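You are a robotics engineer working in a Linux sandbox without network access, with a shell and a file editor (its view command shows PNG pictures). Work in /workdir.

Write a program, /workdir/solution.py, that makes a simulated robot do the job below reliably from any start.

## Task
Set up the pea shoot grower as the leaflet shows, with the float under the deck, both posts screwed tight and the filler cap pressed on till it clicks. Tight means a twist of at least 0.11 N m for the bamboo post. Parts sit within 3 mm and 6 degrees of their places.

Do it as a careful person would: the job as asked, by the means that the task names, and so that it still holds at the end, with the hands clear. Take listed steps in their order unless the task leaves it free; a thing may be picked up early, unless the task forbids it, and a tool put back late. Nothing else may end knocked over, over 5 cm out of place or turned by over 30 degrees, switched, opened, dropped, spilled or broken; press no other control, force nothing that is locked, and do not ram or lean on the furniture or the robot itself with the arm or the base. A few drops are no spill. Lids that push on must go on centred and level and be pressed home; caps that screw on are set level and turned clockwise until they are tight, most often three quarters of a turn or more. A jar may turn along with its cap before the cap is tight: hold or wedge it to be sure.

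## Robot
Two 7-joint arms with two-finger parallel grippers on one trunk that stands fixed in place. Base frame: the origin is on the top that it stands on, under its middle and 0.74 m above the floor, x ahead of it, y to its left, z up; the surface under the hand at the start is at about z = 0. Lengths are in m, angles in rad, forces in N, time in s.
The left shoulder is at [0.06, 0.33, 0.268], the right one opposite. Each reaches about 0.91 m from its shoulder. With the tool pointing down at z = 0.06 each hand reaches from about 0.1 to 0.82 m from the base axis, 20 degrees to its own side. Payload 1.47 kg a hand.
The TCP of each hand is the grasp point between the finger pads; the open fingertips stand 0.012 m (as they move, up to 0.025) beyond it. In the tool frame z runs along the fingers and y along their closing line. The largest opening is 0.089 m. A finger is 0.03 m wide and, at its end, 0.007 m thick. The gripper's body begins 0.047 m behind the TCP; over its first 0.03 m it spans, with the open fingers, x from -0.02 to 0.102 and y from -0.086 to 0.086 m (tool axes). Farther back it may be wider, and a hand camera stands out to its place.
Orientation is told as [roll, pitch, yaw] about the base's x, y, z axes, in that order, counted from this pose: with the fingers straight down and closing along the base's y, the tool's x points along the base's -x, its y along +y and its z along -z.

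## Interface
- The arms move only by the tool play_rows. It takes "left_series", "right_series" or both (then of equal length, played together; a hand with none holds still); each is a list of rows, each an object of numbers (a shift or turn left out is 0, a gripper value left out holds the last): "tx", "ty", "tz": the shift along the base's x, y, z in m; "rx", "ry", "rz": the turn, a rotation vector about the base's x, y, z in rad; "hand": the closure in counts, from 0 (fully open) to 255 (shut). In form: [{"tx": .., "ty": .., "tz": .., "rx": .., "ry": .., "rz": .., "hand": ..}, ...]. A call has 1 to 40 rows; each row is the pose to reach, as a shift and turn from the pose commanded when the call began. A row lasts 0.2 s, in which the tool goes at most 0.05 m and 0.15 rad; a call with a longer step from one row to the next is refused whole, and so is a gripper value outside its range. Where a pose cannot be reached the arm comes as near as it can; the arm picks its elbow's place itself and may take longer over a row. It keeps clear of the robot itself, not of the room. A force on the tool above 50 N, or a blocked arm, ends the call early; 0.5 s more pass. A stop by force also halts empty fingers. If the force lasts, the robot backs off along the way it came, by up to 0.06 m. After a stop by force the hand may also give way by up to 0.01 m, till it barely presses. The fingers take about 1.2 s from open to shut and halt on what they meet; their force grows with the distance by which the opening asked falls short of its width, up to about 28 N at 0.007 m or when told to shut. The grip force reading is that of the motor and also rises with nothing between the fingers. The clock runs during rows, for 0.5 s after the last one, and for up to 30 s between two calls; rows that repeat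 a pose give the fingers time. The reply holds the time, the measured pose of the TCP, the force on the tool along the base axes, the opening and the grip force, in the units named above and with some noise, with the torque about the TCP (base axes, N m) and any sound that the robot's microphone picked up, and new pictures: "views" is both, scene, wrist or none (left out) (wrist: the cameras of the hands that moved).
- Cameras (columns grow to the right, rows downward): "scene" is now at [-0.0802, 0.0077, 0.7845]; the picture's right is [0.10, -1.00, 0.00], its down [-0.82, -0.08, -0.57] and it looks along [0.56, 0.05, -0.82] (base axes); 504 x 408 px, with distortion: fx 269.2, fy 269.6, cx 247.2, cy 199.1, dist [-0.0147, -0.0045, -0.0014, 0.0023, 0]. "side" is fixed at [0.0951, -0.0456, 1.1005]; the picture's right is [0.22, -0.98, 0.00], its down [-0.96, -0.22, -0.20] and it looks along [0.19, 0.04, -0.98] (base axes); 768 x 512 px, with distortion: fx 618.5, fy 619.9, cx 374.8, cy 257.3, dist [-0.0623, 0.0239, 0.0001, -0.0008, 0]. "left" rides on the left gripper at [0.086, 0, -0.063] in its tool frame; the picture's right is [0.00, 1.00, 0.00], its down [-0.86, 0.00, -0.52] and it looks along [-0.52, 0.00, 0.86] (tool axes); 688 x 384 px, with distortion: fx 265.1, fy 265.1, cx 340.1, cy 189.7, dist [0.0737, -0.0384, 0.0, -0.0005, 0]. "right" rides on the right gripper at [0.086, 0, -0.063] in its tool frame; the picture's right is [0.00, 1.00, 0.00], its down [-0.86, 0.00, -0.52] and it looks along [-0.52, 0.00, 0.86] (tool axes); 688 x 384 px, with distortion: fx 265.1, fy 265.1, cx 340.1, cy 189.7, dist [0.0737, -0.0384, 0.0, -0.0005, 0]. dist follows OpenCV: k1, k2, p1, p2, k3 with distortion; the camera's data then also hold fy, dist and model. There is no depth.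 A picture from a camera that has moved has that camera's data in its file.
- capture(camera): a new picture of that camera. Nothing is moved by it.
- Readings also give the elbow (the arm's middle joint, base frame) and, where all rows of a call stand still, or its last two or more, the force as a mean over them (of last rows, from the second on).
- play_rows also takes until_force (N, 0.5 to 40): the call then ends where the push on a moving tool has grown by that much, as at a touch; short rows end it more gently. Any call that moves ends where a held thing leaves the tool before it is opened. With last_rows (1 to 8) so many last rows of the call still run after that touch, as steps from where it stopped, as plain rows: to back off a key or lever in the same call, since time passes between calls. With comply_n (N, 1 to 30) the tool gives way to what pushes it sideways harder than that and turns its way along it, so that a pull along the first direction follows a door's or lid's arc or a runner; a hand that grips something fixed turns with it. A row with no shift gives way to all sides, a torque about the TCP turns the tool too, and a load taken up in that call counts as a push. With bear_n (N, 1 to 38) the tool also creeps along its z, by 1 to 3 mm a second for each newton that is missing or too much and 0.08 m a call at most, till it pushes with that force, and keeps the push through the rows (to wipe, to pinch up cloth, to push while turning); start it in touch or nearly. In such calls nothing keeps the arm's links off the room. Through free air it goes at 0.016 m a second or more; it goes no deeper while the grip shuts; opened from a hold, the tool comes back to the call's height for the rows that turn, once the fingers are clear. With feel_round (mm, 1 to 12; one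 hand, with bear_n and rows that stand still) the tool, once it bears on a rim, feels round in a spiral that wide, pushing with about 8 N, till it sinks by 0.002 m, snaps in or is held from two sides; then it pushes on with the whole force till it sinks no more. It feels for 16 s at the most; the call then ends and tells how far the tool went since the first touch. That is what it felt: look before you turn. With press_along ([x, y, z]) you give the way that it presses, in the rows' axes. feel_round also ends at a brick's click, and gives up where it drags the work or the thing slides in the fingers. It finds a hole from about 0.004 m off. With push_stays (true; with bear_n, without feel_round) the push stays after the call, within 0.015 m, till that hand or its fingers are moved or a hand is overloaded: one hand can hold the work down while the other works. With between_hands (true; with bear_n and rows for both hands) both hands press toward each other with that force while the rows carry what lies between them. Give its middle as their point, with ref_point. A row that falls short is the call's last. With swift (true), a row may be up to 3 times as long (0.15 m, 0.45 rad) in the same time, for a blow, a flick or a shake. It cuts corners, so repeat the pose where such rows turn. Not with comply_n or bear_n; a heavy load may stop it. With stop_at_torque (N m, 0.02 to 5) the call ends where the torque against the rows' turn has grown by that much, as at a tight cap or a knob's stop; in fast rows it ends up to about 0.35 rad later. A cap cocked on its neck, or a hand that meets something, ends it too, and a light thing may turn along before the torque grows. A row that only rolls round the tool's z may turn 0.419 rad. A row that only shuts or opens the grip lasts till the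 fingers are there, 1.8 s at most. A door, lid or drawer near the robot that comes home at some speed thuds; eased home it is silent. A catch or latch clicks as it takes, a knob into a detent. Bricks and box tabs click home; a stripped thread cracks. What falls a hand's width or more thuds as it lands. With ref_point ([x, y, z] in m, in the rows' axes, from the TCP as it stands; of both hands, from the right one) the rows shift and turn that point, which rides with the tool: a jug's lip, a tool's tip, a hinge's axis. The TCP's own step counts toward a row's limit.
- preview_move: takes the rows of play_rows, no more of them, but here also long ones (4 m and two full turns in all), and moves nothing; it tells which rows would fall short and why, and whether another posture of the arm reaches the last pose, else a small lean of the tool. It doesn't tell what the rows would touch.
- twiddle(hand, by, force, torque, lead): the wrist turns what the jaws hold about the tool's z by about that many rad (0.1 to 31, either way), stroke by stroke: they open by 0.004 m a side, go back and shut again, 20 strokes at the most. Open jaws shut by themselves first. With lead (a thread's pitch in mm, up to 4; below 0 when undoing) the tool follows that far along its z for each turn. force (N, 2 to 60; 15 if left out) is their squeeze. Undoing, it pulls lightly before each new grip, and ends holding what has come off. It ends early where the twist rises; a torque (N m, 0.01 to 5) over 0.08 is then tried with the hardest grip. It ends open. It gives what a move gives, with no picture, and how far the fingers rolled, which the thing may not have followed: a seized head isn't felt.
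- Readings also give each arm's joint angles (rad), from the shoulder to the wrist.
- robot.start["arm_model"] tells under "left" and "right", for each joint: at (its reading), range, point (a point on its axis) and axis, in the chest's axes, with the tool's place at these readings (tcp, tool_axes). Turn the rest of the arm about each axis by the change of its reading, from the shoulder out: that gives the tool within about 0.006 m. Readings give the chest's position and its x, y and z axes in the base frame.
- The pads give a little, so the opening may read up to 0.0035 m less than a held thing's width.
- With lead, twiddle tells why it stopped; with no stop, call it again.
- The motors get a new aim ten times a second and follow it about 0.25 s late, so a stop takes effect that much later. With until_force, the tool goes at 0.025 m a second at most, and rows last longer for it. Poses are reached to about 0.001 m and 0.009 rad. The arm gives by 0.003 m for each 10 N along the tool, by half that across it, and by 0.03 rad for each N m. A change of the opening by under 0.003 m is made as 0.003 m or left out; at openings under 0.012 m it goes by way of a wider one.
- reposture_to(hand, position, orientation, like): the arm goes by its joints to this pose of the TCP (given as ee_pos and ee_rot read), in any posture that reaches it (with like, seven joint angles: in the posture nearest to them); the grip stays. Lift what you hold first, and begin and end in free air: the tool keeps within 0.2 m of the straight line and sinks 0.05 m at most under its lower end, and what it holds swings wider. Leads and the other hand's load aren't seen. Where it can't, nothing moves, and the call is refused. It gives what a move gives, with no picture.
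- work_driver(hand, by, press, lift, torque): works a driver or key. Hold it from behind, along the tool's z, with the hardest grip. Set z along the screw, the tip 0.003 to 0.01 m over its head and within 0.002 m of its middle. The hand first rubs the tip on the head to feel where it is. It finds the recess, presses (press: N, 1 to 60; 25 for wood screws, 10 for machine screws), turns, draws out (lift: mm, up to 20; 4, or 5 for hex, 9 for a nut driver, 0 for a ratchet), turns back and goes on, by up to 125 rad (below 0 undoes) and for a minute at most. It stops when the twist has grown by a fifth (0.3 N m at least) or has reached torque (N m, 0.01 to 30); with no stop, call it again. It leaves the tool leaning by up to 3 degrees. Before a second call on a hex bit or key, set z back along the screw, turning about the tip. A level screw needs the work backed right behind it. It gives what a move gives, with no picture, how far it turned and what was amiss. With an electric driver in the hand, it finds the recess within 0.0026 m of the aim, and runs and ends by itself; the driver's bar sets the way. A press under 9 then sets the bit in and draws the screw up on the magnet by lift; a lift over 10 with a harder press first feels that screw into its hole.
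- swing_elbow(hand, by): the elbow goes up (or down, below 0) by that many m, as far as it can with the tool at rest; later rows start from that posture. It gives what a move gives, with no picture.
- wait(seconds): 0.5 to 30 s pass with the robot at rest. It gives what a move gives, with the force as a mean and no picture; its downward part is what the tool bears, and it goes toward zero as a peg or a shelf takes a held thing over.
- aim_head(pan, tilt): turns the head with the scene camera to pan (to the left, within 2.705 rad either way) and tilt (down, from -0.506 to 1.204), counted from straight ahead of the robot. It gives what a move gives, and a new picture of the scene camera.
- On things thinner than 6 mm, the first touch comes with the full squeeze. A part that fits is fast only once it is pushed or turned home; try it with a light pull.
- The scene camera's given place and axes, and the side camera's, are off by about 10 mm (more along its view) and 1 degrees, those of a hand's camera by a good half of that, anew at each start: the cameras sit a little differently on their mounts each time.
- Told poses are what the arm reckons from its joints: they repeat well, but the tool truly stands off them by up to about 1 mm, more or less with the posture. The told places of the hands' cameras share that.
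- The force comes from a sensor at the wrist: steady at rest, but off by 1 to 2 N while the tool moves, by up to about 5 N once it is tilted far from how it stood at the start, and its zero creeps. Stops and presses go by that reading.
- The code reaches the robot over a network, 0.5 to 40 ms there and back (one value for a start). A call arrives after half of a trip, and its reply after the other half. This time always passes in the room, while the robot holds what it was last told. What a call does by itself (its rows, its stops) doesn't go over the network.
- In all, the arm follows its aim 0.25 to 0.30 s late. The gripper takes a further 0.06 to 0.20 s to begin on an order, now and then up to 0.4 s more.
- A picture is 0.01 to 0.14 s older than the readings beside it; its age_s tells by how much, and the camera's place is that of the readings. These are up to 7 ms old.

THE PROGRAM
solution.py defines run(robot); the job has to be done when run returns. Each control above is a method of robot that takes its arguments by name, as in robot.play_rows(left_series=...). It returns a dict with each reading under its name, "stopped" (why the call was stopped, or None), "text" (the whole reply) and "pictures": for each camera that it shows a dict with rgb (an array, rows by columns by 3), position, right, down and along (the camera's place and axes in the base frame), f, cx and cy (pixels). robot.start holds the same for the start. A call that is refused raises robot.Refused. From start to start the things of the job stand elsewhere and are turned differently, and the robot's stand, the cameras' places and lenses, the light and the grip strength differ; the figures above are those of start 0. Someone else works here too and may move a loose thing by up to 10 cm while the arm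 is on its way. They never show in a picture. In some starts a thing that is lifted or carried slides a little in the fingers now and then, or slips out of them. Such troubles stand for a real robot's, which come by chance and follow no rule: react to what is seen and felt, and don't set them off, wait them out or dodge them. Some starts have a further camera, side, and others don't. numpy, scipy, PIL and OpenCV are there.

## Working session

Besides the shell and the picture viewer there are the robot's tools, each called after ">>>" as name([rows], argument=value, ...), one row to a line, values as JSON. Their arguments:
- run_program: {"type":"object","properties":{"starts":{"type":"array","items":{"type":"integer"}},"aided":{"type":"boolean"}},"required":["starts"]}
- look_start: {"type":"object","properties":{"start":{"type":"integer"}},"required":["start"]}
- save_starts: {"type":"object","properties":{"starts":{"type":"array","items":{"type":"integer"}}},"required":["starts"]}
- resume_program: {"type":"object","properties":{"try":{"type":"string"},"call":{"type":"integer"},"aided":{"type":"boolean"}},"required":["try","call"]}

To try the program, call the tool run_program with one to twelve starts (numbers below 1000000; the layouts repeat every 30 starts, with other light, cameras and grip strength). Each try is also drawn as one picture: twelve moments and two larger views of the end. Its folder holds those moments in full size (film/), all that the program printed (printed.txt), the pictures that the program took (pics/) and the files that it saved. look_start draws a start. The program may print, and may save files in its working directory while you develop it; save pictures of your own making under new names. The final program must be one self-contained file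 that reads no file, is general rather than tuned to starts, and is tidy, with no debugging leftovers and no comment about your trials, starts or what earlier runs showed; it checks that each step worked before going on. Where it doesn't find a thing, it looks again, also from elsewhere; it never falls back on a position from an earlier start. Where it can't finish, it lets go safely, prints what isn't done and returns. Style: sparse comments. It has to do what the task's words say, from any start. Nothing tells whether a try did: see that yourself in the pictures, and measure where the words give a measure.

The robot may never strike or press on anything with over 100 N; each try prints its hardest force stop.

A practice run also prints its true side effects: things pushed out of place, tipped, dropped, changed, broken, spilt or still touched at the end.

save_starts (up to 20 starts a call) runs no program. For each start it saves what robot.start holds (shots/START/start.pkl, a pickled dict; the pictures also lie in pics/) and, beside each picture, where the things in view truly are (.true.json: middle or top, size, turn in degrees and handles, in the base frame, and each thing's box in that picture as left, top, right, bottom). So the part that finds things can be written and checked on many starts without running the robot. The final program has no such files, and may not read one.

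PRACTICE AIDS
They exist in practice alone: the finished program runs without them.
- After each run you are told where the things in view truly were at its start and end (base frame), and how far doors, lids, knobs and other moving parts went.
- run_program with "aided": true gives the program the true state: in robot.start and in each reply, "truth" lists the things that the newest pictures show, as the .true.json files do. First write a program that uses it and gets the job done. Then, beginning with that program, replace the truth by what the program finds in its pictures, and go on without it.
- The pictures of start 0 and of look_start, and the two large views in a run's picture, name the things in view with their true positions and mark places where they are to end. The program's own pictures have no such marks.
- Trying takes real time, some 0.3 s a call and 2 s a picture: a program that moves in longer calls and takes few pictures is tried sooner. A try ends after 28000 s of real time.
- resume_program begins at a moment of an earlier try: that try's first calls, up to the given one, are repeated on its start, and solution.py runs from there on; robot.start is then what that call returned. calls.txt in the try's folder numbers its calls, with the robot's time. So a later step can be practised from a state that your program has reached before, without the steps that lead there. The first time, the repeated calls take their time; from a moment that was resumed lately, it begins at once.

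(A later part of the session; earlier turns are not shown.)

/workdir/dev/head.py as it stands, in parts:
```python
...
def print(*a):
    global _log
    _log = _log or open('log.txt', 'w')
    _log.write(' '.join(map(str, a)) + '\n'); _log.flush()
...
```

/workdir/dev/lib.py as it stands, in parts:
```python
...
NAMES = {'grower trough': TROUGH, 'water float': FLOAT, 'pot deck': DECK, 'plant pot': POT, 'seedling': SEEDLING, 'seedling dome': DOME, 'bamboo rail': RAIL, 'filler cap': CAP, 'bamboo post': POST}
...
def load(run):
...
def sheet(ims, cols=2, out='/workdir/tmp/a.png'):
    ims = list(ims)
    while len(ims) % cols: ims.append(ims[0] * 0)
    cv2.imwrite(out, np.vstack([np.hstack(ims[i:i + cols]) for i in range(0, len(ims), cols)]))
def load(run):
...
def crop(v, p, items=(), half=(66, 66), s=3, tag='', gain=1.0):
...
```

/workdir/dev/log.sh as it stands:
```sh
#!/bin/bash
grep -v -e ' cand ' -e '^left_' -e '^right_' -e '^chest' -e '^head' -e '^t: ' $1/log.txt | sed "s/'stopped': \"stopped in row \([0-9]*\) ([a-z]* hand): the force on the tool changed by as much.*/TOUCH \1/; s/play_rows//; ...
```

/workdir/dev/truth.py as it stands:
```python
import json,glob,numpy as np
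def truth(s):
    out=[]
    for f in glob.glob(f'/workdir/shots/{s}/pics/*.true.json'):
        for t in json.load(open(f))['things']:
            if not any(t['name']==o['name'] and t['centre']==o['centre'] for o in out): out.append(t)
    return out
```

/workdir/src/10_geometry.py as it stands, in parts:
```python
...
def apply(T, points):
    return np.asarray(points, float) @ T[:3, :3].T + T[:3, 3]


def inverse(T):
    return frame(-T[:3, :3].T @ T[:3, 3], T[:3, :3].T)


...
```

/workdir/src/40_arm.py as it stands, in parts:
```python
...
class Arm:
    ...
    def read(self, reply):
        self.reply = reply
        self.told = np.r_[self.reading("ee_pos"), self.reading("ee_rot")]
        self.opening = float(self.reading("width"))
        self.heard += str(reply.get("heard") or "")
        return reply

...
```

>>> resume_program(try="016_start38", call=138)

```text
start 38: the program ran to its end; ended at 473 s after 1 calls; force stops 0; side effects: grow plug broken; picture: runs/018_start38/film.png
truly, at the start (base frame, m): grower trough middle [0.289, 0.079, 0.043], turned 147.0 degrees; water float middle [0.199, 0.344, 0.045], turned -89.0 degrees; pot deck middle [0.398, 0.381, 0.031], turned -90.0 degrees; plant pot middle [0.295, -0.135, 0.032], turned -89.0 degrees; seedling middle [0.19, -0.137, 0.041], turned -89.0 degrees; seedling dome middle [0.4, -0.134, 0.043], turned -89.0 degrees; plant pot middle [0.297, -0.22, 0.032], turned -89.0 degrees; seedling middle [0.192, -0.222, 0.041], turned -89.0 degrees; seedling dome middle [0.402, -0.219, 0.043], turned -89.0 degrees; plant pot middle [0.298, -0.305, 0.032], turned -89.0 degrees; seedling middle [0.193, -0.307, 0.041], turned -89.0 degrees; seedling dome middle [0.403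, -0.304, 0.043], turned -89.0 degrees; bamboo rail middle [0.294, 0.38, 0.018], turned -89.0 degrees; filler cap middle [0.199, 0.284, 0.012], turned -89.0 degrees; bamboo post middle [0.198, 0.474, 0.07], turned -89.0 degrees; bamboo post middle [0.198, 0.409, 0.07], turned -89.0 degrees
truly, at the end (base frame, m): grower trough middle [0.289, 0.08, 0.043], turned 146.0 degrees; water float middle [0.284, 0.14, 0.049], turned -93.0 degrees; pot deck middle [0.298, 0.092, 0.075], turned 146.0 degrees; plant pot middle [0.226, 0.124, 0.053], turned 11.0 degrees; seedling middle [0.211, -0.175, 0.02], turned -145.0 degrees; seedling dome middle [0.4, -0.134, 0.043], turned -89.0 degrees; plant pot middle [0.355, 0.037, 0.053], turned -78.0 degrees; seedling middle [0.192, -0.222, 0.041], turned -89.0 degrees; seedling dome middle [0.402, -0.219, 0.043], turned -89.0 degrees; plant pot middle [0.29, 0.082, 0.053], turned -33.0 degrees; seedling middle [0.193, -0.307, 0.041], turned -89.0 degrees; seedling dome middle [0.403, -0.304, 0.043], turned -89.0 degrees; bamboo rail middle [0.293, 0.38, 0.018], turned -89.0 degrees; filler cap middle [0.348, 0.096, 0.084], turned -127.0 degrees; bamboo post middle [0.174, 0.088, 0.138], turned 151.0 degrees; bamboo post middle [0.34, -0.023, 0.138], turned -166.0 degrees
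0.0332 0.1 [0.1934, -0.1332, 0.3046]
```

```bash
cd /workdir; cat runs/017_start38/calls.txt | tail -4; bash dev/log.sh runs/015_start0 | grep -B4 -A3 'w 0.0333 13.1' | cut -c1-250; ls runs/017_start38 runs/017_start38/film runs/017_start38/pics | head -40; grep -n "^#136" runs/016_start38/log.txt | cut -c1-400
```

```text
134 463.4 s play_rows
135 466.6 s play_rows
136 468.6 s play_rows
137 470.1 s wait
  track trough [317.3 18.9 0.2 | yaw -85.0 tilt 0.00,0.00] share 0.88 moved 0.0
  track deck [0.3 0.4 -0.0 | yaw -0.3 tilt 0.00,0.00] share 0.74 moved 0.5
  track pot [-0.0 -0.7 0.0 | yaw -0.0 tilt 0.00,0.00] share 0.93 moved 0.8
#129 t452  {R: 1} -> [0.3205, 0.096, 0.1577] [0.002, -0.292, 0.079] F [0.2, 0.3, 0.1] M [-0.06, 0.03, 0.01] w 0.0344 3.5  
#130 t460  {R: 33, 'until_force': 3.5} -> [0.3206, 0.0965, 0.1091] [0.0, -0.292, 0.079] F [0.2, 0.2, 0.9] M [-0.01, 0.05, 0.02] w 0.0333 13.1  {TOUCH 33
  lowered to [-0.0 0.6 0.2 | yaw 165.2 tilt 0.13,-0.09]
#131 t461  {R: 2} -> [0.3205, 0.0965, 0.109] [0.0, -0.292, 0.079] F [0.17, 0.13, 0.57] M [-0.03, 0.05, 0.02] w 0.0435 0.2  
#132 t463  {R: 7} -> [0.32, 0.0963, 0.182] [0.0, -0.292, 0.079] F [-0.08, 0.1, 0.24] M [-0.03, -0.01, 0.01] w 0.0435 0.1  
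runs/017_start38:
calls.txt
film
film.png
printed.txt
solution.py

runs/017_start38/film:
00_0s.png
01_20s.png
02_38s.png
03_56s.png
04_79s.png
05_98s.png
06_116s.png
07_143s.png
08_175s.png
09_285s.png
10_415s.png
11_470s.png
387:#136 t469 play_rows {'right_series': 2} -> [0.1929, -0.1327, 0.0661] [-0.002, -0.3, -2.098] F [-0.1, -0.49, 0.54] M [0.06, -0.03, 0.0] w 0.0348 6.4 j [ 1.  -0.2  0.   2.8 -0.   0.9 -0. ] ls: cannot access 'runs/017_start38/pics': No such file or directory
```

View /workdir/runs/017_start38/film.png

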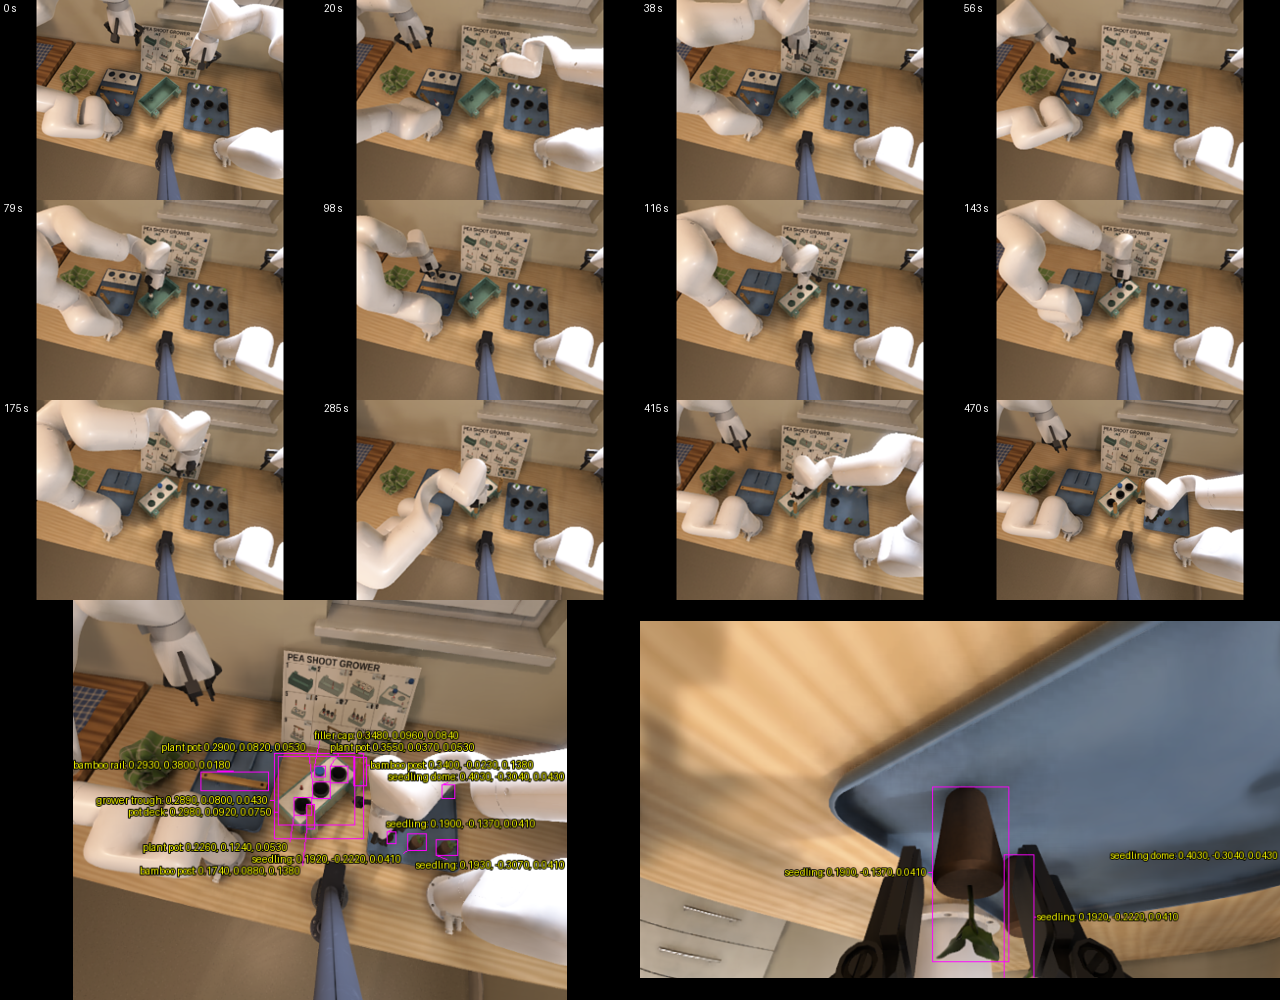

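```bash
cd /workdir; cat > solution.py <<'E'
def counts(w): return int(round((88.8 - w) / 88.8 * 255))
def run(robot):
    for w in (40, 37, 34):
        r = robot.play_rows(right_series=[{"hand": counts(w)}])
        print(w, r['t'], r['right_width'], r['right_gripper_force'], r['right_contact_force'])
    for k in range(4):
        r = robot.wait(seconds=0.5)
        print(r['t'], r['right_width'], r['right_gripper_force'], r['right_contact_force'])
E
```

```text
(no output)
```

>>> resume_program(try="016_start38", call=135)

```text
start 38: the program ran to its end; ended at 474 s after 7 calls; force stops 0; side effects: grow plug is still touched; picture: runs/019_start38/film.png
truly, at the start (base frame, m): grower trough middle [0.289, 0.079, 0.043], turned 147.0 degrees; water float middle [0.199, 0.344, 0.045], turned -89.0 degrees; pot deck middle [0.398, 0.381, 0.031], turned -90.0 degrees; plant pot middle [0.295, -0.135, 0.032], turned -89.0 degrees; seedling middle [0.19, -0.137, 0.041], turned -89.0 degrees; seedling dome middle [0.4, -0.134, 0.043], turned -89.0 degrees; plant pot middle [0.297, -0.22, 0.032], turned -89.0 degrees; seedling middle [0.192, -0.222, 0.041], turned -89.0 degrees; seedling dome middle [0.402, -0.219, 0.043], turned -89.0 degrees; plant pot middle [0.298, -0.305, 0.032], turned -89.0 degrees; seedling middle [0.193, -0.307, 0.041], turned -89.0 degrees; seedling dome middle [0.403, -0.304, 0.043], turned -89.0 degrees; bamboo rail middle [0.294, 0.38, 0.018], turned -89.0 degrees; filler cap middle [0.199, 0.284, 0.012], turned -89.0 degrees; bamboo post middle [0.198, 0.474, 0.07], turned -89.0 degrees; bamboo post middle [0.198, 0.409, 0.07], turned -89.0 degrees
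truly, at the end (base frame, m): grower trough middle [0.289, 0.08, 0.043], turned 146.0 degrees; water float middle [0.284, 0.14, 0.049], turned -93.0 degrees; pot deck middle [0.298, 0.092, 0.075], turned 146.0 degrees; plant pot middle [0.226, 0.124, 0.053], turned 11.0 degrees; seedling middle [0.19, -0.137, 0.041], turned -89.0 degrees; seedling dome middle [0.4, -0.134, 0.043], turned -89.0 degrees; plant pot middle [0.355, 0.037, 0.053], turned -78.0 degrees; seedling middle [0.192, -0.222, 0.041], turned -89.0 degrees; seedling dome middle [0.402, -0.219, 0.043], turned -89.0 degrees; plant pot middle [0.29, 0.082, 0.053], turned -33.0 degrees; seedling middle [0.193, -0.307, 0.041], turned -89.0 degrees; seedling dome middle [0.403, -0.304, 0.043], turned -89.0 degrees; bamboo rail middle [0.293, 0.38, 0.018], turned -89.0 degrees; filler cap middle [0.348, 0.096, 0.084], turned -127.0 degrees; bamboo post middle [0.174, 0.088, 0.138], turned 151.0 degrees; bamboo post middle [0.34, -0.023, 0.138], turned -166.0 degrees
40 467.7 0.0405 0.1 [-0.1, -0.5, 0.4]
37 468.9 0.0365 0.0 [-0.2, -0.5, 0.4]
34 470.2 0.0348 2.3 [-0.1, -0.6, 0.8]
471.2 0.0348 2.4 [0.0, -0.6, 0.7]
472.2 0.0348 1.9 [-0.1, -0.6, 0.7]
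473.2 0.0348 2.1 [0.0, -0.6, 0.7]
474.3 0.0348 2.6 [-0.1, -0.5, 0.8]
```

```bash
cd /workdir; cat > solution.py <<'E'
def counts(w): return int(round((88.8 - w) / 88.8 * 255))
def run(robot):
    for w in (39, 36, 33):
        r = robot.play_rows(right_series=[{"hand": counts(w)}])
        print(w, r['t'], r['right_width'], r['right_gripper_force'], r['right_contact_force'])
    for k in range(3):
        r = robot.wait(seconds=0.5)
        print(r['t'], r['right_width'], r['right_gripper_force'], r['right_contact_force'])
E
```

```text
(no output)
```

>>> resume_program(try="016_start38", call=135)

```text
start 38: the program ran to its end; ended at 473 s after 6 calls; force stops 0; side effects: grow plug is still touched; picture: runs/020_start38/film.png
truly, at the start (base frame, m): grower trough middle [0.289, 0.079, 0.043], turned 147.0 degrees; water float middle [0.199, 0.344, 0.045], turned -89.0 degrees; pot deck middle [0.398, 0.381, 0.031], turned -90.0 degrees; plant pot middle [0.295, -0.135, 0.032], turned -89.0 degrees; seedling middle [0.19, -0.137, 0.041], turned -89.0 degrees; seedling dome middle [0.4, -0.134, 0.043], turned -89.0 degrees; plant pot middle [0.297, -0.22, 0.032], turned -89.0 degrees; seedling middle [0.192, -0.222, 0.041], turned -89.0 degrees; seedling dome middle [0.402, -0.219, 0.043], turned -89.0 degrees; plant pot middle [0.298, -0.305, 0.032], turned -89.0 degrees; seedling middle [0.193, -0.307, 0.041], turned -89.0 degrees; seedling dome middle [0.403, -0.304, 0.043], turned -89.0 degrees; bamboo rail middle [0.294, 0.38, 0.018], turned -89.0 degrees; filler cap middle [0.199, 0.284, 0.012], turned -89.0 degrees; bamboo post middle [0.198, 0.474, 0.07], turned -89.0 degrees; bamboo post middle [0.198, 0.409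, 0.07], turned -89.0 degrees
truly, at the end (base frame, m): grower trough middle [0.289, 0.08, 0.043], turned 146.0 degrees; water float middle [0.284, 0.14, 0.049], turned -93.0 degrees; pot deck middle [0.298, 0.092, 0.075], turned 146.0 degrees; plant pot middle [0.226, 0.124, 0.053], turned 11.0 degrees; seedling middle [0.19, -0.137, 0.041], turned -89.0 degrees; seedling dome middle [0.4, -0.134, 0.043], turned -89.0 degrees; plant pot middle [0.355, 0.037, 0.053], turned -78.0 degrees; seedling middle [0.192, -0.222, 0.041], turned -89.0 degrees; seedling dome middle [0.402, -0.219, 0.043], turned -89.0 degrees; plant pot middle [0.29, 0.082, 0.053], turned -33.0 degrees; seedling middle [0.193, -0.307, 0.041], turned -89.0 degrees; seedling dome middle [0.403, -0.304, 0.043], turned -89.0 degrees; bamboo rail middle [0.293, 0.38, 0.018], turned -89.0 degrees; filler cap middle [0.348, 0.096, 0.084], turned -127.0 degrees; bamboo post middle [0.174, 0.088, 0.138], turned 151.0 degrees; bamboo post middle [0.34, -0.023, 0.138], turned -166.0 degrees
39 467.7 0.0397 0.1 [-0.1, -0.5, 0.4]
36 468.9 0.0356 0.0 [-0.2, -0.5, 0.4]
33 470.2 0.0343 3.8 [-0.2, -0.4, 0.9]
471.2 0.0343 3.9 [0.0, -0.5, 0.9]
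472.2 0.0343 3.4 [-0.1, -0.4, 0.9]
473.2 0.0343 3.6 [0.0, -0.5, 0.9]
```

```bash
cd /workdir; cat > solution.py <<'E'
def counts(w): return int(round((88.8 - w) / 88.8 * 255))
def run(robot):
    r = robot.play_rows(right_series=[{"hand": counts(33)}, {}])
    print(r['t'], r['right_width'], r['right_gripper_force'], r['right_contact_force'])
    for k in range(4):
        r = robot.wait(seconds=0.5)
        print(r['t'], r['right_width'], r['right_gripper_force'], r['right_contact_force'], r['text'][:0])
E
```

```text
(no output)
```

>>> resume_program(try="016_start38", call=135)

```text
start 38: the program ran to its end; ended at 473 s after 5 calls; force stops 0; side effects: grow plug broken; picture: runs/021_start38/film.png
truly, at the start (base frame, m): grower trough middle [0.289, 0.079, 0.043], turned 147.0 degrees; water float middle [0.199, 0.344, 0.045], turned -89.0 degrees; pot deck middle [0.398, 0.381, 0.031], turned -90.0 degrees; plant pot middle [0.295, -0.135, 0.032], turned -89.0 degrees; seedling middle [0.19, -0.137, 0.041], turned -89.0 degrees; seedling dome middle [0.4, -0.134, 0.043], turned -89.0 degrees; plant pot middle [0.297, -0.22, 0.032], turned -89.0 degrees; seedling middle [0.192, -0.222, 0.041], turned -89.0 degrees; seedling dome middle [0.402, -0.219, 0.043], turned -89.0 degrees; plant pot middle [0.298, -0.305, 0.032], turned -89.0 degrees; seedling middle [0.193, -0.307, 0.041], turned -89.0 degrees; seedling dome middle [0.403, -0.304, 0.043], turned -89.0 degrees; bamboo rail middle [0.294, 0.38, 0.018], turned -89.0 degrees; filler cap middle [0.199, 0.284, 0.012], turned -89.0 degrees; bamboo post middle [0.198, 0.474, 0.07], turned -89.0 degrees; bamboo post middle [0.198, 0.409, 0.07], turned -89.0 degrees
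truly, at the end (base frame, m): grower trough middle [0.289, 0.08, 0.043], turned 146.0 degrees; water float middle [0.284, 0.14, 0.049], turned -93.0 degrees; pot deck middle [0.298, 0.092, 0.075], turned 146.0 degrees; plant pot middle [0.226, 0.124, 0.053], turned 11.0 degrees; seedling middle [0.191, -0.137, 0.041], turned -89.0 degrees; seedling dome middle [0.4, -0.134, 0.043], turned -89.0 degrees; plant pot middle [0.355, 0.037, 0.053], turned -78.0 degrees; seedling middle [0.192, -0.222, 0.041], turned -89.0 degrees; seedling dome middle [0.402, -0.219, 0.043], turned -89.0 degrees; plant pot middle [0.29, 0.082, 0.053], turned -33.0 degrees; seedling middle [0.193, -0.307, 0.041], turned -89.0 degrees; seedling dome middle [0.403, -0.304, 0.043], turned -89.0 degrees; bamboo rail middle [0.293, 0.38, 0.018], turned -89.0 degrees; filler cap middle [0.348, 0.096, 0.084], turned -127.0 degrees; bamboo post middle [0.174, 0.088, 0.138], turned 151.0 degrees; bamboo post middle [0.34, -0.023, 0.138], turned -166.0 degrees
468.6 0.0348 5.8 [-0.1, -0.5, 0.9]
469.6 0.0321 20.7 [-0.1, -0.4, 0.4] 
470.6 0.0332 0.0 [-0.2, -0.5, 0.4] 
471.6 0.0332 0.1 [-0.1, -0.6, 0.4] 
472.6 0.0332 0.2 [-0.1, -0.6, 0.5]
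```

```bash
cd /workdir; cat > solution.py <<'E'
import time
def counts(w): return int(round((88.8 - w) / 88.8 * 255))
def run(robot):
    r = robot.play_rows(right_series=[{"hand": counts(33)}])
    out = [(r['t'], r['right_width'], r['right_gripper_force'])]
    for k in range(26):
        time.sleep(0.07)
        r = robot.capture(camera='right')
        out.append((r.get('t'), r.get('right_width'), r.get('right_gripper_force')))
    print(' '.join('%s:%s/%s' % o for o in out))
E
```

```text
(no output)
```

>>> resume_program(try="016_start38", call=135)

```text
start 38: the program ran to its end; ended at 471 s after 27 calls; force stops 0; side effects: grow plug broken; picture: runs/022_start38/film.png
truly, at the start (base frame, m): grower trough middle [0.289, 0.079, 0.043], turned 147.0 degrees; water float middle [0.199, 0.344, 0.045], turned -89.0 degrees; pot deck middle [0.398, 0.381, 0.031], turned -90.0 degrees; plant pot middle [0.295, -0.135, 0.032], turned -89.0 degrees; seedling middle [0.19, -0.137, 0.041], turned -89.0 degrees; seedling dome middle [0.4, -0.134, 0.043], turned -89.0 degrees; plant pot middle [0.297, -0.22, 0.032], turned -89.0 degrees; seedling middle [0.192, -0.222, 0.041], turned -89.0 degrees; seedling dome middle [0.402, -0.219, 0.043], turned -89.0 degrees; plant pot middle [0.298, -0.305, 0.032], turned -89.0 degrees; seedling middle [0.193, -0.307, 0.041], turned -89.0 degrees; seedling dome middle [0.403, -0.304, 0.043], turned -89.0 degrees; bamboo rail middle [0.294, 0.38, 0.018], turned -89.0 degrees; filler cap middle [0.199, 0.284, 0.012], turned -89.0 degrees; bamboo post middle [0.198, 0.474, 0.07], turned -89.0 degrees; bamboo post middle [0.198, 0.409, 0.07], turned -89.0 degrees
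truly, at the end (base frame, m): grower trough middle [0.289, 0.08, 0.043], turned 146.0 degrees; water float middle [0.284, 0.14, 0.049], turned -93.0 degrees; pot deck middle [0.298, 0.092, 0.075], turned 146.0 degrees; plant pot middle [0.226, 0.124, 0.053], turned 11.0 degrees; seedling middle [0.191, -0.137, 0.041], turned -89.0 degrees; seedling dome middle [0.4, -0.134, 0.043], turned -89.0 degrees; plant pot middle [0.355, 0.037, 0.053], turned -78.0 degrees; seedling middle [0.192, -0.222, 0.041], turned -89.0 degrees; seedling dome middle [0.402, -0.219, 0.043], turned -89.0 degrees; plant pot middle [0.29, 0.082, 0.053], turned -33.0 degrees; seedling middle [0.193, -0.307, 0.041], turned -89.0 degrees; seedling dome middle [0.403, -0.304, 0.043], turned -89.0 degrees; bamboo rail middle [0.293, 0.38, 0.018], turned -89.0 degrees; filler cap middle [0.348, 0.096, 0.084], turned -127.0 degrees; bamboo post middle [0.174, 0.088, 0.138], turned 151.0 degrees; bamboo post middle [0.34, -0.023, 0.138], turned -166.0 degrees
468.5:0.0343/2.3 None:None/None None:None/None None:None/None None:None/None None:None/None None:None/None None:None/None None:None/None None:None/None None:None/None None:None/None None:None/None None:None/None None:None/None None:None/None None:None/None None:None/None None:None/None None:None/None None:None/None None:None/None None:None/None None:None/None None:None/None None:None/None None:None/None
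```

```bash
cd /workdir; ls runs/022_start38/pics | head -5; tail -28 runs/022_start38/calls.txt | awk '{printf "%s ",$2}'; python3 - <<'E'
import cv2,glob,numpy as np
fs=sorted(glob.glob('/workdir/runs/022_start38/pics/*right.png'))
print(len(fs))
ims=[]
for i,f in enumerate(fs[:27]):
    im=cv2.imread(f)[150:384,250:440]
    im=(255*(im/255.)**0.6).astype(np.uint8)
    cv2.putText(im,str(i),(3,15),0,0.5,(0,255,255),1); ims.append(im)
while len(ims)%7: ims.append(ims[0]*0)
cv2.imwrite('/workdir/tmp/a.png',np.vstack([np.hstack(ims[i:i+7]) for i in range(0,len(ims),7)]))
E
```

```text
171_right.json
171_right.png
172_right.json
172_right.png
173_right.json
466.6 468.5 468.5 468.6 468.7 468.8 468.9 469.0 469.1 469.2 469.2 469.3 469.4 469.5 469.6 469.7 469.8 469.9 470.0 470.1 470.1 470.2 470.3 470.4 470.5 470.6 470.7 470.8 26
```

View /workdir/tmp/a.png

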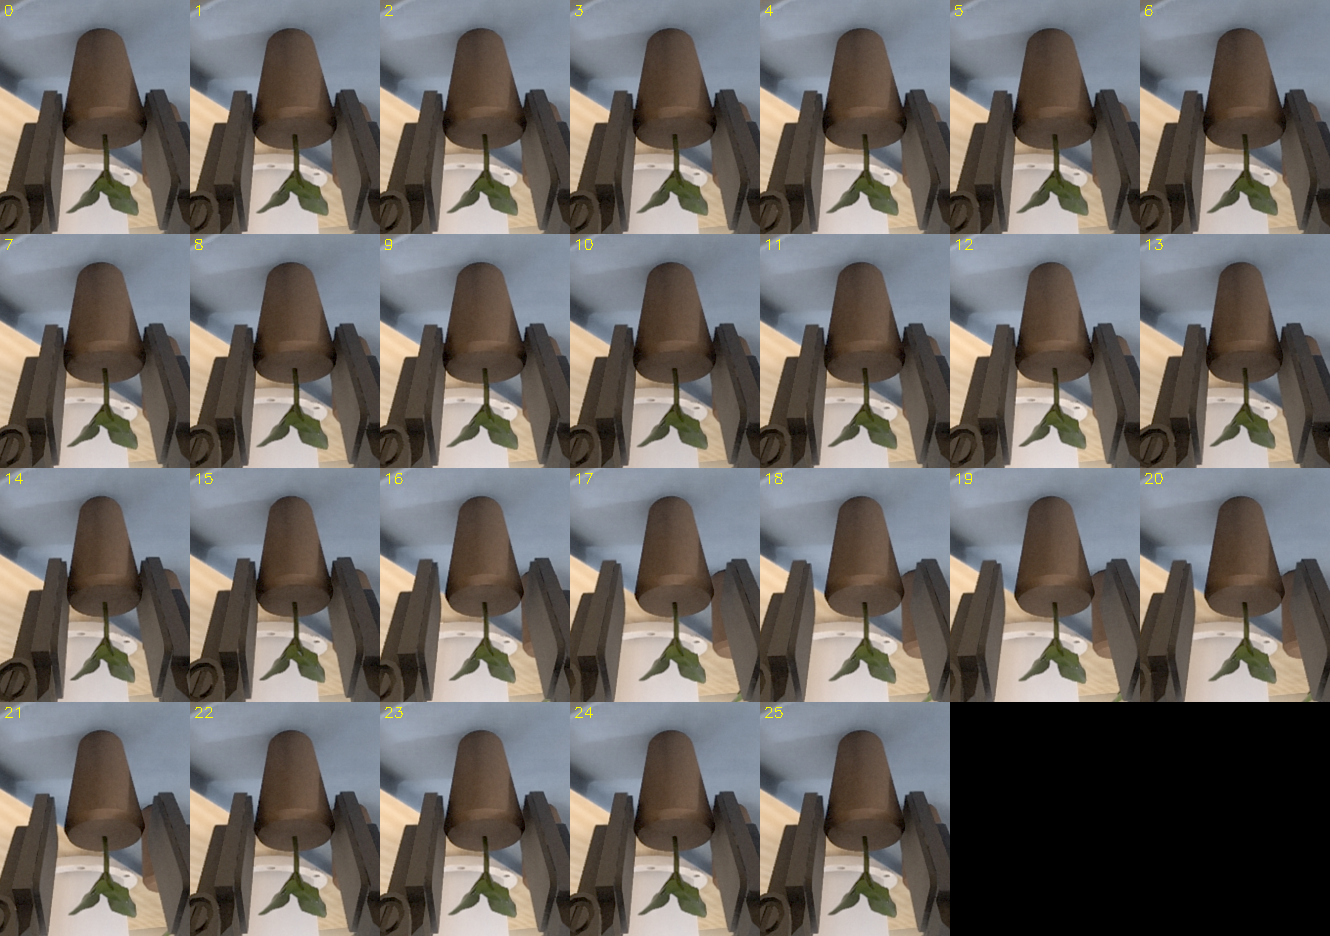

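```bash
cd /workdir; bash dev/log.sh runs/016_start34 | awk '/== dome/{c++} c==1' | grep -v 'track tr' | cut -c1-200 | head -62
```

```text
== dome
STATE 181
  plan 0.14 right [450.0 -201.4 94.8 | yaw -120.0 tilt 0.00,0.00] [352.4 111.4 160.3 | yaw -3.6 tilt 0.00,0.00]
#183 t589  {R: 27} -> [0.45, -0.2012, 0.128] [-0.003, -0.003, -2.094] F [-0.67, 0.33, -1.02] M [-0.08, -0.18, 0.01] w 0.0359 0.0  
  view 70 right bias [ 0.4 -0.3  0.6  1.6  0.7 -1.7]
  close look [450.4 -201.2 3.8 | yaw 0.0 tilt 0.00,0.00] share 1.00 colour 0.39 moved 0.4
#184 t590  {R: 1} -> [0.4499, -0.2011, 0.1162] [0.004, 0.001, -2.094] F [-1.2, 0.2, -0.5] M [-0.05, -0.18, 0.01] w 0.0359 0.1  
#185 t592  {R: 6, 'until_force': 4} -> [0.4502, -0.2009, 0.0945] [0.004, 0.001, -2.094] F [-1.2, 0.4, -0.9] M [-0.08, -0.18, 0.01] w 0.0359 0.1  
#186 t594  {R: 2} -> [0.4501, -0.2008, 0.0944] [0.004, 0.001, -2.094] F [-1.11, 0.26, -0.78] M [-0.07, -0.15, 0.01] w 0.0176 26.9  
#187 t601  {R: 33} -> [0.3521, 0.1118, 0.2016] [0.007, 0.002, -0.058] F [-0.89, 0.66, -1.14] M [-0.1, -0.16, 0.01] w 0.0176 27.7  
  view 71 right bias [ 0.3 -0.7  0.3  1.2  1.2 -0.9]
  in hand [ 0.1 -0.2  0. ] [ 0.  0. -0.] share 0.58
  track deck [1.1 0.6 -0.0 | yaw -0.1 tilt 0.00,0.00] share 0.73 moved 0.5
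  track pot [-0.9 0.2 0.0 | yaw 0.0 tilt 0.00,0.00] share 0.97 moved 0.4
#188 t602  {R: 1} -> [0.3523, 0.1119, 0.2015] [-0.002, 0.0, -0.059] F [-1.0, 0.3, -1.0] M [-0.07, -0.16, 0.01] w 0.0176 27.6  
#189 t606  {R: 30, 'until_force': 3.5} -> [0.3518, 0.1118, 0.1725] [-0.002, 0.0, -0.058] F [-1.1, 0.1, 0.1] M [-0.05, -0.18, 0.0] w 0.0176 27.9  {TOUCH 22
  lowered to [0.5 -0.4 12.7 | yaw -149.7 tilt -0.23,-0.01]
#190 t608  {R: 3} -> [0.352, 0.1116, 0.201] [-0.007, -0.002, -0.059] F [-1.1, 0.4, -0.9] M [-0.08, -0.17, 0.01] w 0.0176 27.4  
#191 t610  {R: 3} -> [0.3523, 0.1117, 0.202] [0.002, 0.0, -0.06] F [-1.12, 0.4, -0.87] M [-0.07, -0.15, 0.01] w 0.0176 28.2  
  view 72 right bias [-0.2 -0.7  0.2  0.5  1.   0.4]
  in hand [-0.  -0.1 -0. ] [ 0. -0.  0.] share 0.59
  track deck [0.8 0.9 -0.0 | yaw -0.1 tilt 0.00,0.00] share 0.75 moved 0.4
  track pot [-1.0 0.0 0.0 | yaw 0.0 tilt 0.00,0.00] share 0.97 moved 0.2
#192 t611  {R: 1} -> [0.3522, 0.1117, 0.202] [0.002, 0.0, -0.06] F [-0.99, 0.44, -1.03] M [-0.09, -0.15, 0.01] w 0.0176 27.7  
#193 t616  {R: 30, 'until_force': 3.5} -> [0.3526, 0.1118, 0.1722] [0.002, 0.0, -0.06] F [-1.2, 0.3, -0.1] M [-0.02, -0.21, 0.0] w 0.0176 28.4  {TOUCH 22
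  lowered to [0.3 0.4 12.2 | yaw -149.7 tilt -0.05,-0.04]
#194 t617  {R: 3} -> [0.3523, 0.1113, 0.2022] [0.002, 0.0, -0.06] F [-1.0, 0.3, -0.9] M [-0.06, -0.16, 0.0] w 0.0176 27.6  
#195 t618  {R: 3} -> [0.3517, 0.1127, 0.202] [0.002, 0.0, -0.057] F [-1.09, 0.29, -0.87] M [-0.07, -0.19, 0.0] w 0.0176 27.6  
  view 73 right bias [ 0.1 -0.5  0.2 -0.   1.5 -2.3]
  in hand [-0.  -0.1 -0. ] [ 0. -0. -0.] share 0.61
  track deck [0.8 0.9 -0.0 | yaw -0.1 tilt 0.00,0.00] share 0.84 moved 0.1
  track pot [-0.9 -0.1 0.0 | yaw 0.0 tilt 0.00,0.00] share 0.99 moved 0.1
#196 t619  {R: 1} -> [0.3523, 0.1112, 0.2016] [0.002, 0.0, -0.059] F [-1.0, 0.4, -0.9] M [-0.08, -0.15, 0.01] w 0.0176 28.4  
#197 t624  {R: 30, 'until_force': 3.5} -> [0.3525, 0.1118, 0.1723] [0.002, 0.0, -0.059] F [-0.9, 0.1, 0.2] M [-0.06, -0.16, 0.0] w 0.0176 28.0  {TOUCH 23
  lowered to [0.3 0.5 12.1 | yaw -149.8 tilt -0.10,-0.05]
#198 t626  {R: 3} -> [0.3521, 0.1118, 0.2023] [0.002, 0.0, -0.059] F [-1.1, 0.4, -1.0] M [-0.07, -0.16, 0.0] w 0.0176 27.4  
#199 t627  {R: 3} -> [0.3523, 0.1118, 0.202] [0.002, 0.0, -0.059] F [-1.04, 0.3, -0.85] M [-0.05, -0.17, 0.0] w 0.0176 27.8  
  view 74 right bias [-0.5 -0.9  0.3  0.4  1.3 -0.4]
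  in hand [ 0. -0.  0.] [ 0. -0. -0.] share 0.59
  track deck [0.8 1.1 -0.0 | yaw -0.1 tilt 0.00,0.00] share 0.74 moved 0.2
  track pot [-0.9 -0.0 0.0 | yaw 0.0 tilt 0.00,0.00] share 0.97 moved 0.1
#200 t628  {R: 1} -> [0.3523, 0.1118, 0.202] [0.002, 0.0, -0.059] F [-1.06, 0.32, -0.83] M [-0.07, -0.16, -0.01] w 0.0176 27.8  
#201 t632  {R: 30, 'until_force': 3.5} -> [0.3518, 0.1118, 0.1723] [0.002, 0.0, -0.059] F [-0.8, 0.5, 0.2] M [-0.07, -0.14, 0.0] w 0.0176 27.3  {TOUCH 22
  lowered to [0.5 -0.6 12.3 | yaw -149.7 tilt -0.08,-0.10]
#202 t634  {R: 3} -> [0.351, 0.1117, 0.2025] [0.002, 0.0, -0.059] F [-1.0, 0.4, -0.7] M [-0.07, -0.15, 0.0] w 0.0176 28.5  
#203 t635  {R: 3} -> [0.3533, 0.1118, 0.2011] [0.002, 0.0, -0.059] F [-1.14, 0.51, -0.59] M [-0.08, -0.19, 0.0] w 0.0176 27.9  
  view 75 right bias [ 0.  -0.6  0.2  0.4  0.9 -0.3]
dome: it does not go onto its seat
#204 t641  {R: 30} -> [0.4506, -0.2003, 0.1203] [0.005, 0.002, -2.091] F [-1.3, 0.0, -0.5] M [-0.02, -0.2, 0.01] w 0.0176 27.8  
#205 t642  {R: 1} -> [0.4505, -0.2007, 0.1205] [0.005, 0.002, -2.091] F [-1.03, 0.27, -0.61] M [-0.05, -0.14, 0.01] w 0.0176 27.9  
#206 t646  {R: 22, 'until_force': 3.5} -> [0.4508, -0.2006, 0.0953] [0.005, 0.002, -2.091] F [-0.9, 0.3, 0.2] M [-0.05, -0.13, 0.01] w 0.0176 28.3  {TOUCH 20
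  lowered to [0.0 -0.1 0.5 | yaw 0.3 tilt 0.02,0.06]
#207 t648  {R: 2} -> [0.4508, -0.2006, 0.0953] [0.005, 0.002, -2.091] F [-0.92, 0.26, -0.21] M [-0.05, -0.13, 0.01] w 0.026 0.0  
#208 t649  {R: 6} -> [0.4501, -0.2009, 0.1433] [0.005, 0.002, -2.091] F [-1.09, 0.24, -0.21] M [-0.06, -0.15, 0.0] w 0.026 0.1  
  view 76 right bias [ 0.6 -0.4  0.4  0.6  0.8 -0.3]
#210 t655  {R: 20} -> [0.2868, 0.0378, 0.173] [-0.005, 0.499, 3.077] F [-0.56, 0.9, -0.51] M [-0.1, -0.14, -0.03] w 0.0888 0.0  
  view 77 right bias [ 0.3 -0.5  0.6  0.3 -0.2 -0.5]
  track deck [-0.2 0.6 -0.0 | yaw -0.2 tilt 0.00,0.00] share 0.85 moved 1.1
#211 t658  {R: 12} -> [0.3999, -0.33, 0.2796] [0.003, 0.005, -2.903] F [-0.78, -0.38, -0.1] M [-0.04, -0.15, 0.01] w 0.0888 0.1  
  view 78 right bias [ 0.6 -0.4  0.1 -0.2 -0.2  0.1]
#212 t661  {R: 14} -> [0.3294, -0.359, 0.279] [0.004, 0.4, -1.562] F [-0.38, -0.17, -0.43] M [0.03, -0.05, -0.02] w 0.0888 0.1  
  view 79 right bias [ 0.2 -0.4  0.5  0.7  0.6 -0.8]
```

```bash
cd /workdir; cat >> dev/lib.py <<'E'
def truth_of(v, part=None, near=None):
    out = []
    for t in v.reply.get('truth') or []:
        if t['name'] in NAMES and (part is None or NAMES[t['name']] is part): out.append(t)
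    if near is not None: out = sorted(out, key=lambda t: np.linalg.norm(np.array(t['centre']) - near))[:1]
    return out
E
python3 - <<'E'
exec(open('/workdir/dev/lib.py').read())
import re
V=load('016_start34')
L=open('/workdir/runs/016_start34/log.txt').read()
seg=L.split('== dome')[1]
ix=[int(k) for k in re.findall(r'view (\d+)',seg)]
print(ix)
for i in ix:
    v=V[i]
    print(i, (v.tool[:3,3]*1000).round(1), [(t['name'][-4:],t['centre'],t['tilt']) for t in truth_of(v) if t['name'] in('seedling dome','plant pot') and np.hypot(*(np.array(t['centre'])-v.tool[:3,3])[:2])<0.04])
E
```

```text
[70, 71, 72, 73, 74, 75, 76, 77, 78, 79, 80, 81, 82]
70 [ 450.4 -201.5  128.6] [('dome', [0.45, -0.2, 0.043], 0)]
71 [352.4 111.1 201.9] [(' pot', [0.352, 0.112, 0.053], 0), ('dome', [0.352, 0.11, 0.151], 3)]
72 [352.1 111.  202.2] [(' pot', [0.352, 0.112, 0.053], 0), ('dome', [0.352, 0.11, 0.152], 3)]
73 [351.8 112.2 202.2] [(' pot', [0.352, 0.112, 0.053], 0), ('dome', [0.351, 0.111, 0.151], 3)]
74 [351.8 110.9 202.3] [(' pot', [0.352, 0.112, 0.053], 0), ('dome', [0.351, 0.11, 0.152], 3)]
75 [353.3 111.2 201.3] [(' pot', [0.352, 0.112, 0.053], 0), ('dome', [0.353, 0.11, 0.151], 3)]
76 [ 450.7 -201.3  143.7] [('dome', [0.449, -0.2, 0.043], 0)]
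77 [287.1  37.3 173.6] []
78 [ 400.5 -330.4  279.7] []
79 [ 329.6 -359.4  279.5] []
80 [ 449.1 -200.8  128.7] [('dome', [0.449, -0.2, 0.043], 0)]
81 [351.  110.4 201.4] [(' pot', [0.352, 0.112, 0.053], 0), ('dome', [0.351, 0.109, 0.151], 3)]
82 [351.6 111.4 208.3] [(' pot', [0.351, 0.11, 0.053], 0), ('dome', [0.352, 0.111, 0.108], 0)]
```

```bash
cd /workdir; python3 - <<'E'
exec(open('/workdir/dev/lib.py').read())
import re
ims=[]
for run in ['016_start34','016_start33','016_start37','016_start49']:
    V=load(run)
    L=open(f'/workdir/runs/{run}/log.txt').read()
    for seg in L.split('== dome')[1:]:
        seg=seg.split('== ')[0]
        for m in re.finditer(r'view (\d+).*\n  in hand',seg):
            v=V[int(m.group(1))]
            t=truth_of(v,DOME,v.tool[:3,3]-[0,0,0.05])[0]
            loc=apply(inverse(v.tool),t['centre'])*1000
            print(run,m.group(1),loc.round(1),t['tilt'])
            if len(ims)==0 or ims[-1][0]!=run: ims.append((run,crop(v,t['centre'],half=(75,85),s=4,tag=f'{run} {m.group(1)} tilt {t["tilt"]}',gain=1.2)))
sheet([i for _,i in ims],2)
E
```

```text
016_start34 71 [ 0.1 -1.5 50.9] 3
016_start34 72 [-0.  -1.2 50.2] 3
016_start34 73 [ 0.6 -1.4 51.2] 3
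016_start34 74 [ 0.7 -1.1 50.3] 3
016_start34 81 [-0.  -1.5 50.4] 3
016_start34 84 [-0.6 -0.6 51.2] 0
016_start34 87 [-1.   0.3 51.2] 0
016_start33 92 [-0.4  1.2 53.5] 0
016_start33 95 [-1.7 -0.1 52.7] 0
016_start33 98 [-0.3  0.3 52.1] 1
016_start37 73 [ 0.5  0.4 52.9] 0
016_start37 76 [-0.7  1.1 51.8] 0
016_start37 79 [ 1.4  0.8 50.8] 2
016_start49 64 [-1.9  0.4 52.4] 0
016_start49 67 [-0.1 -0.6 51.6] 0
016_start49 70 [-1.2  1.2 51. ] 0
```

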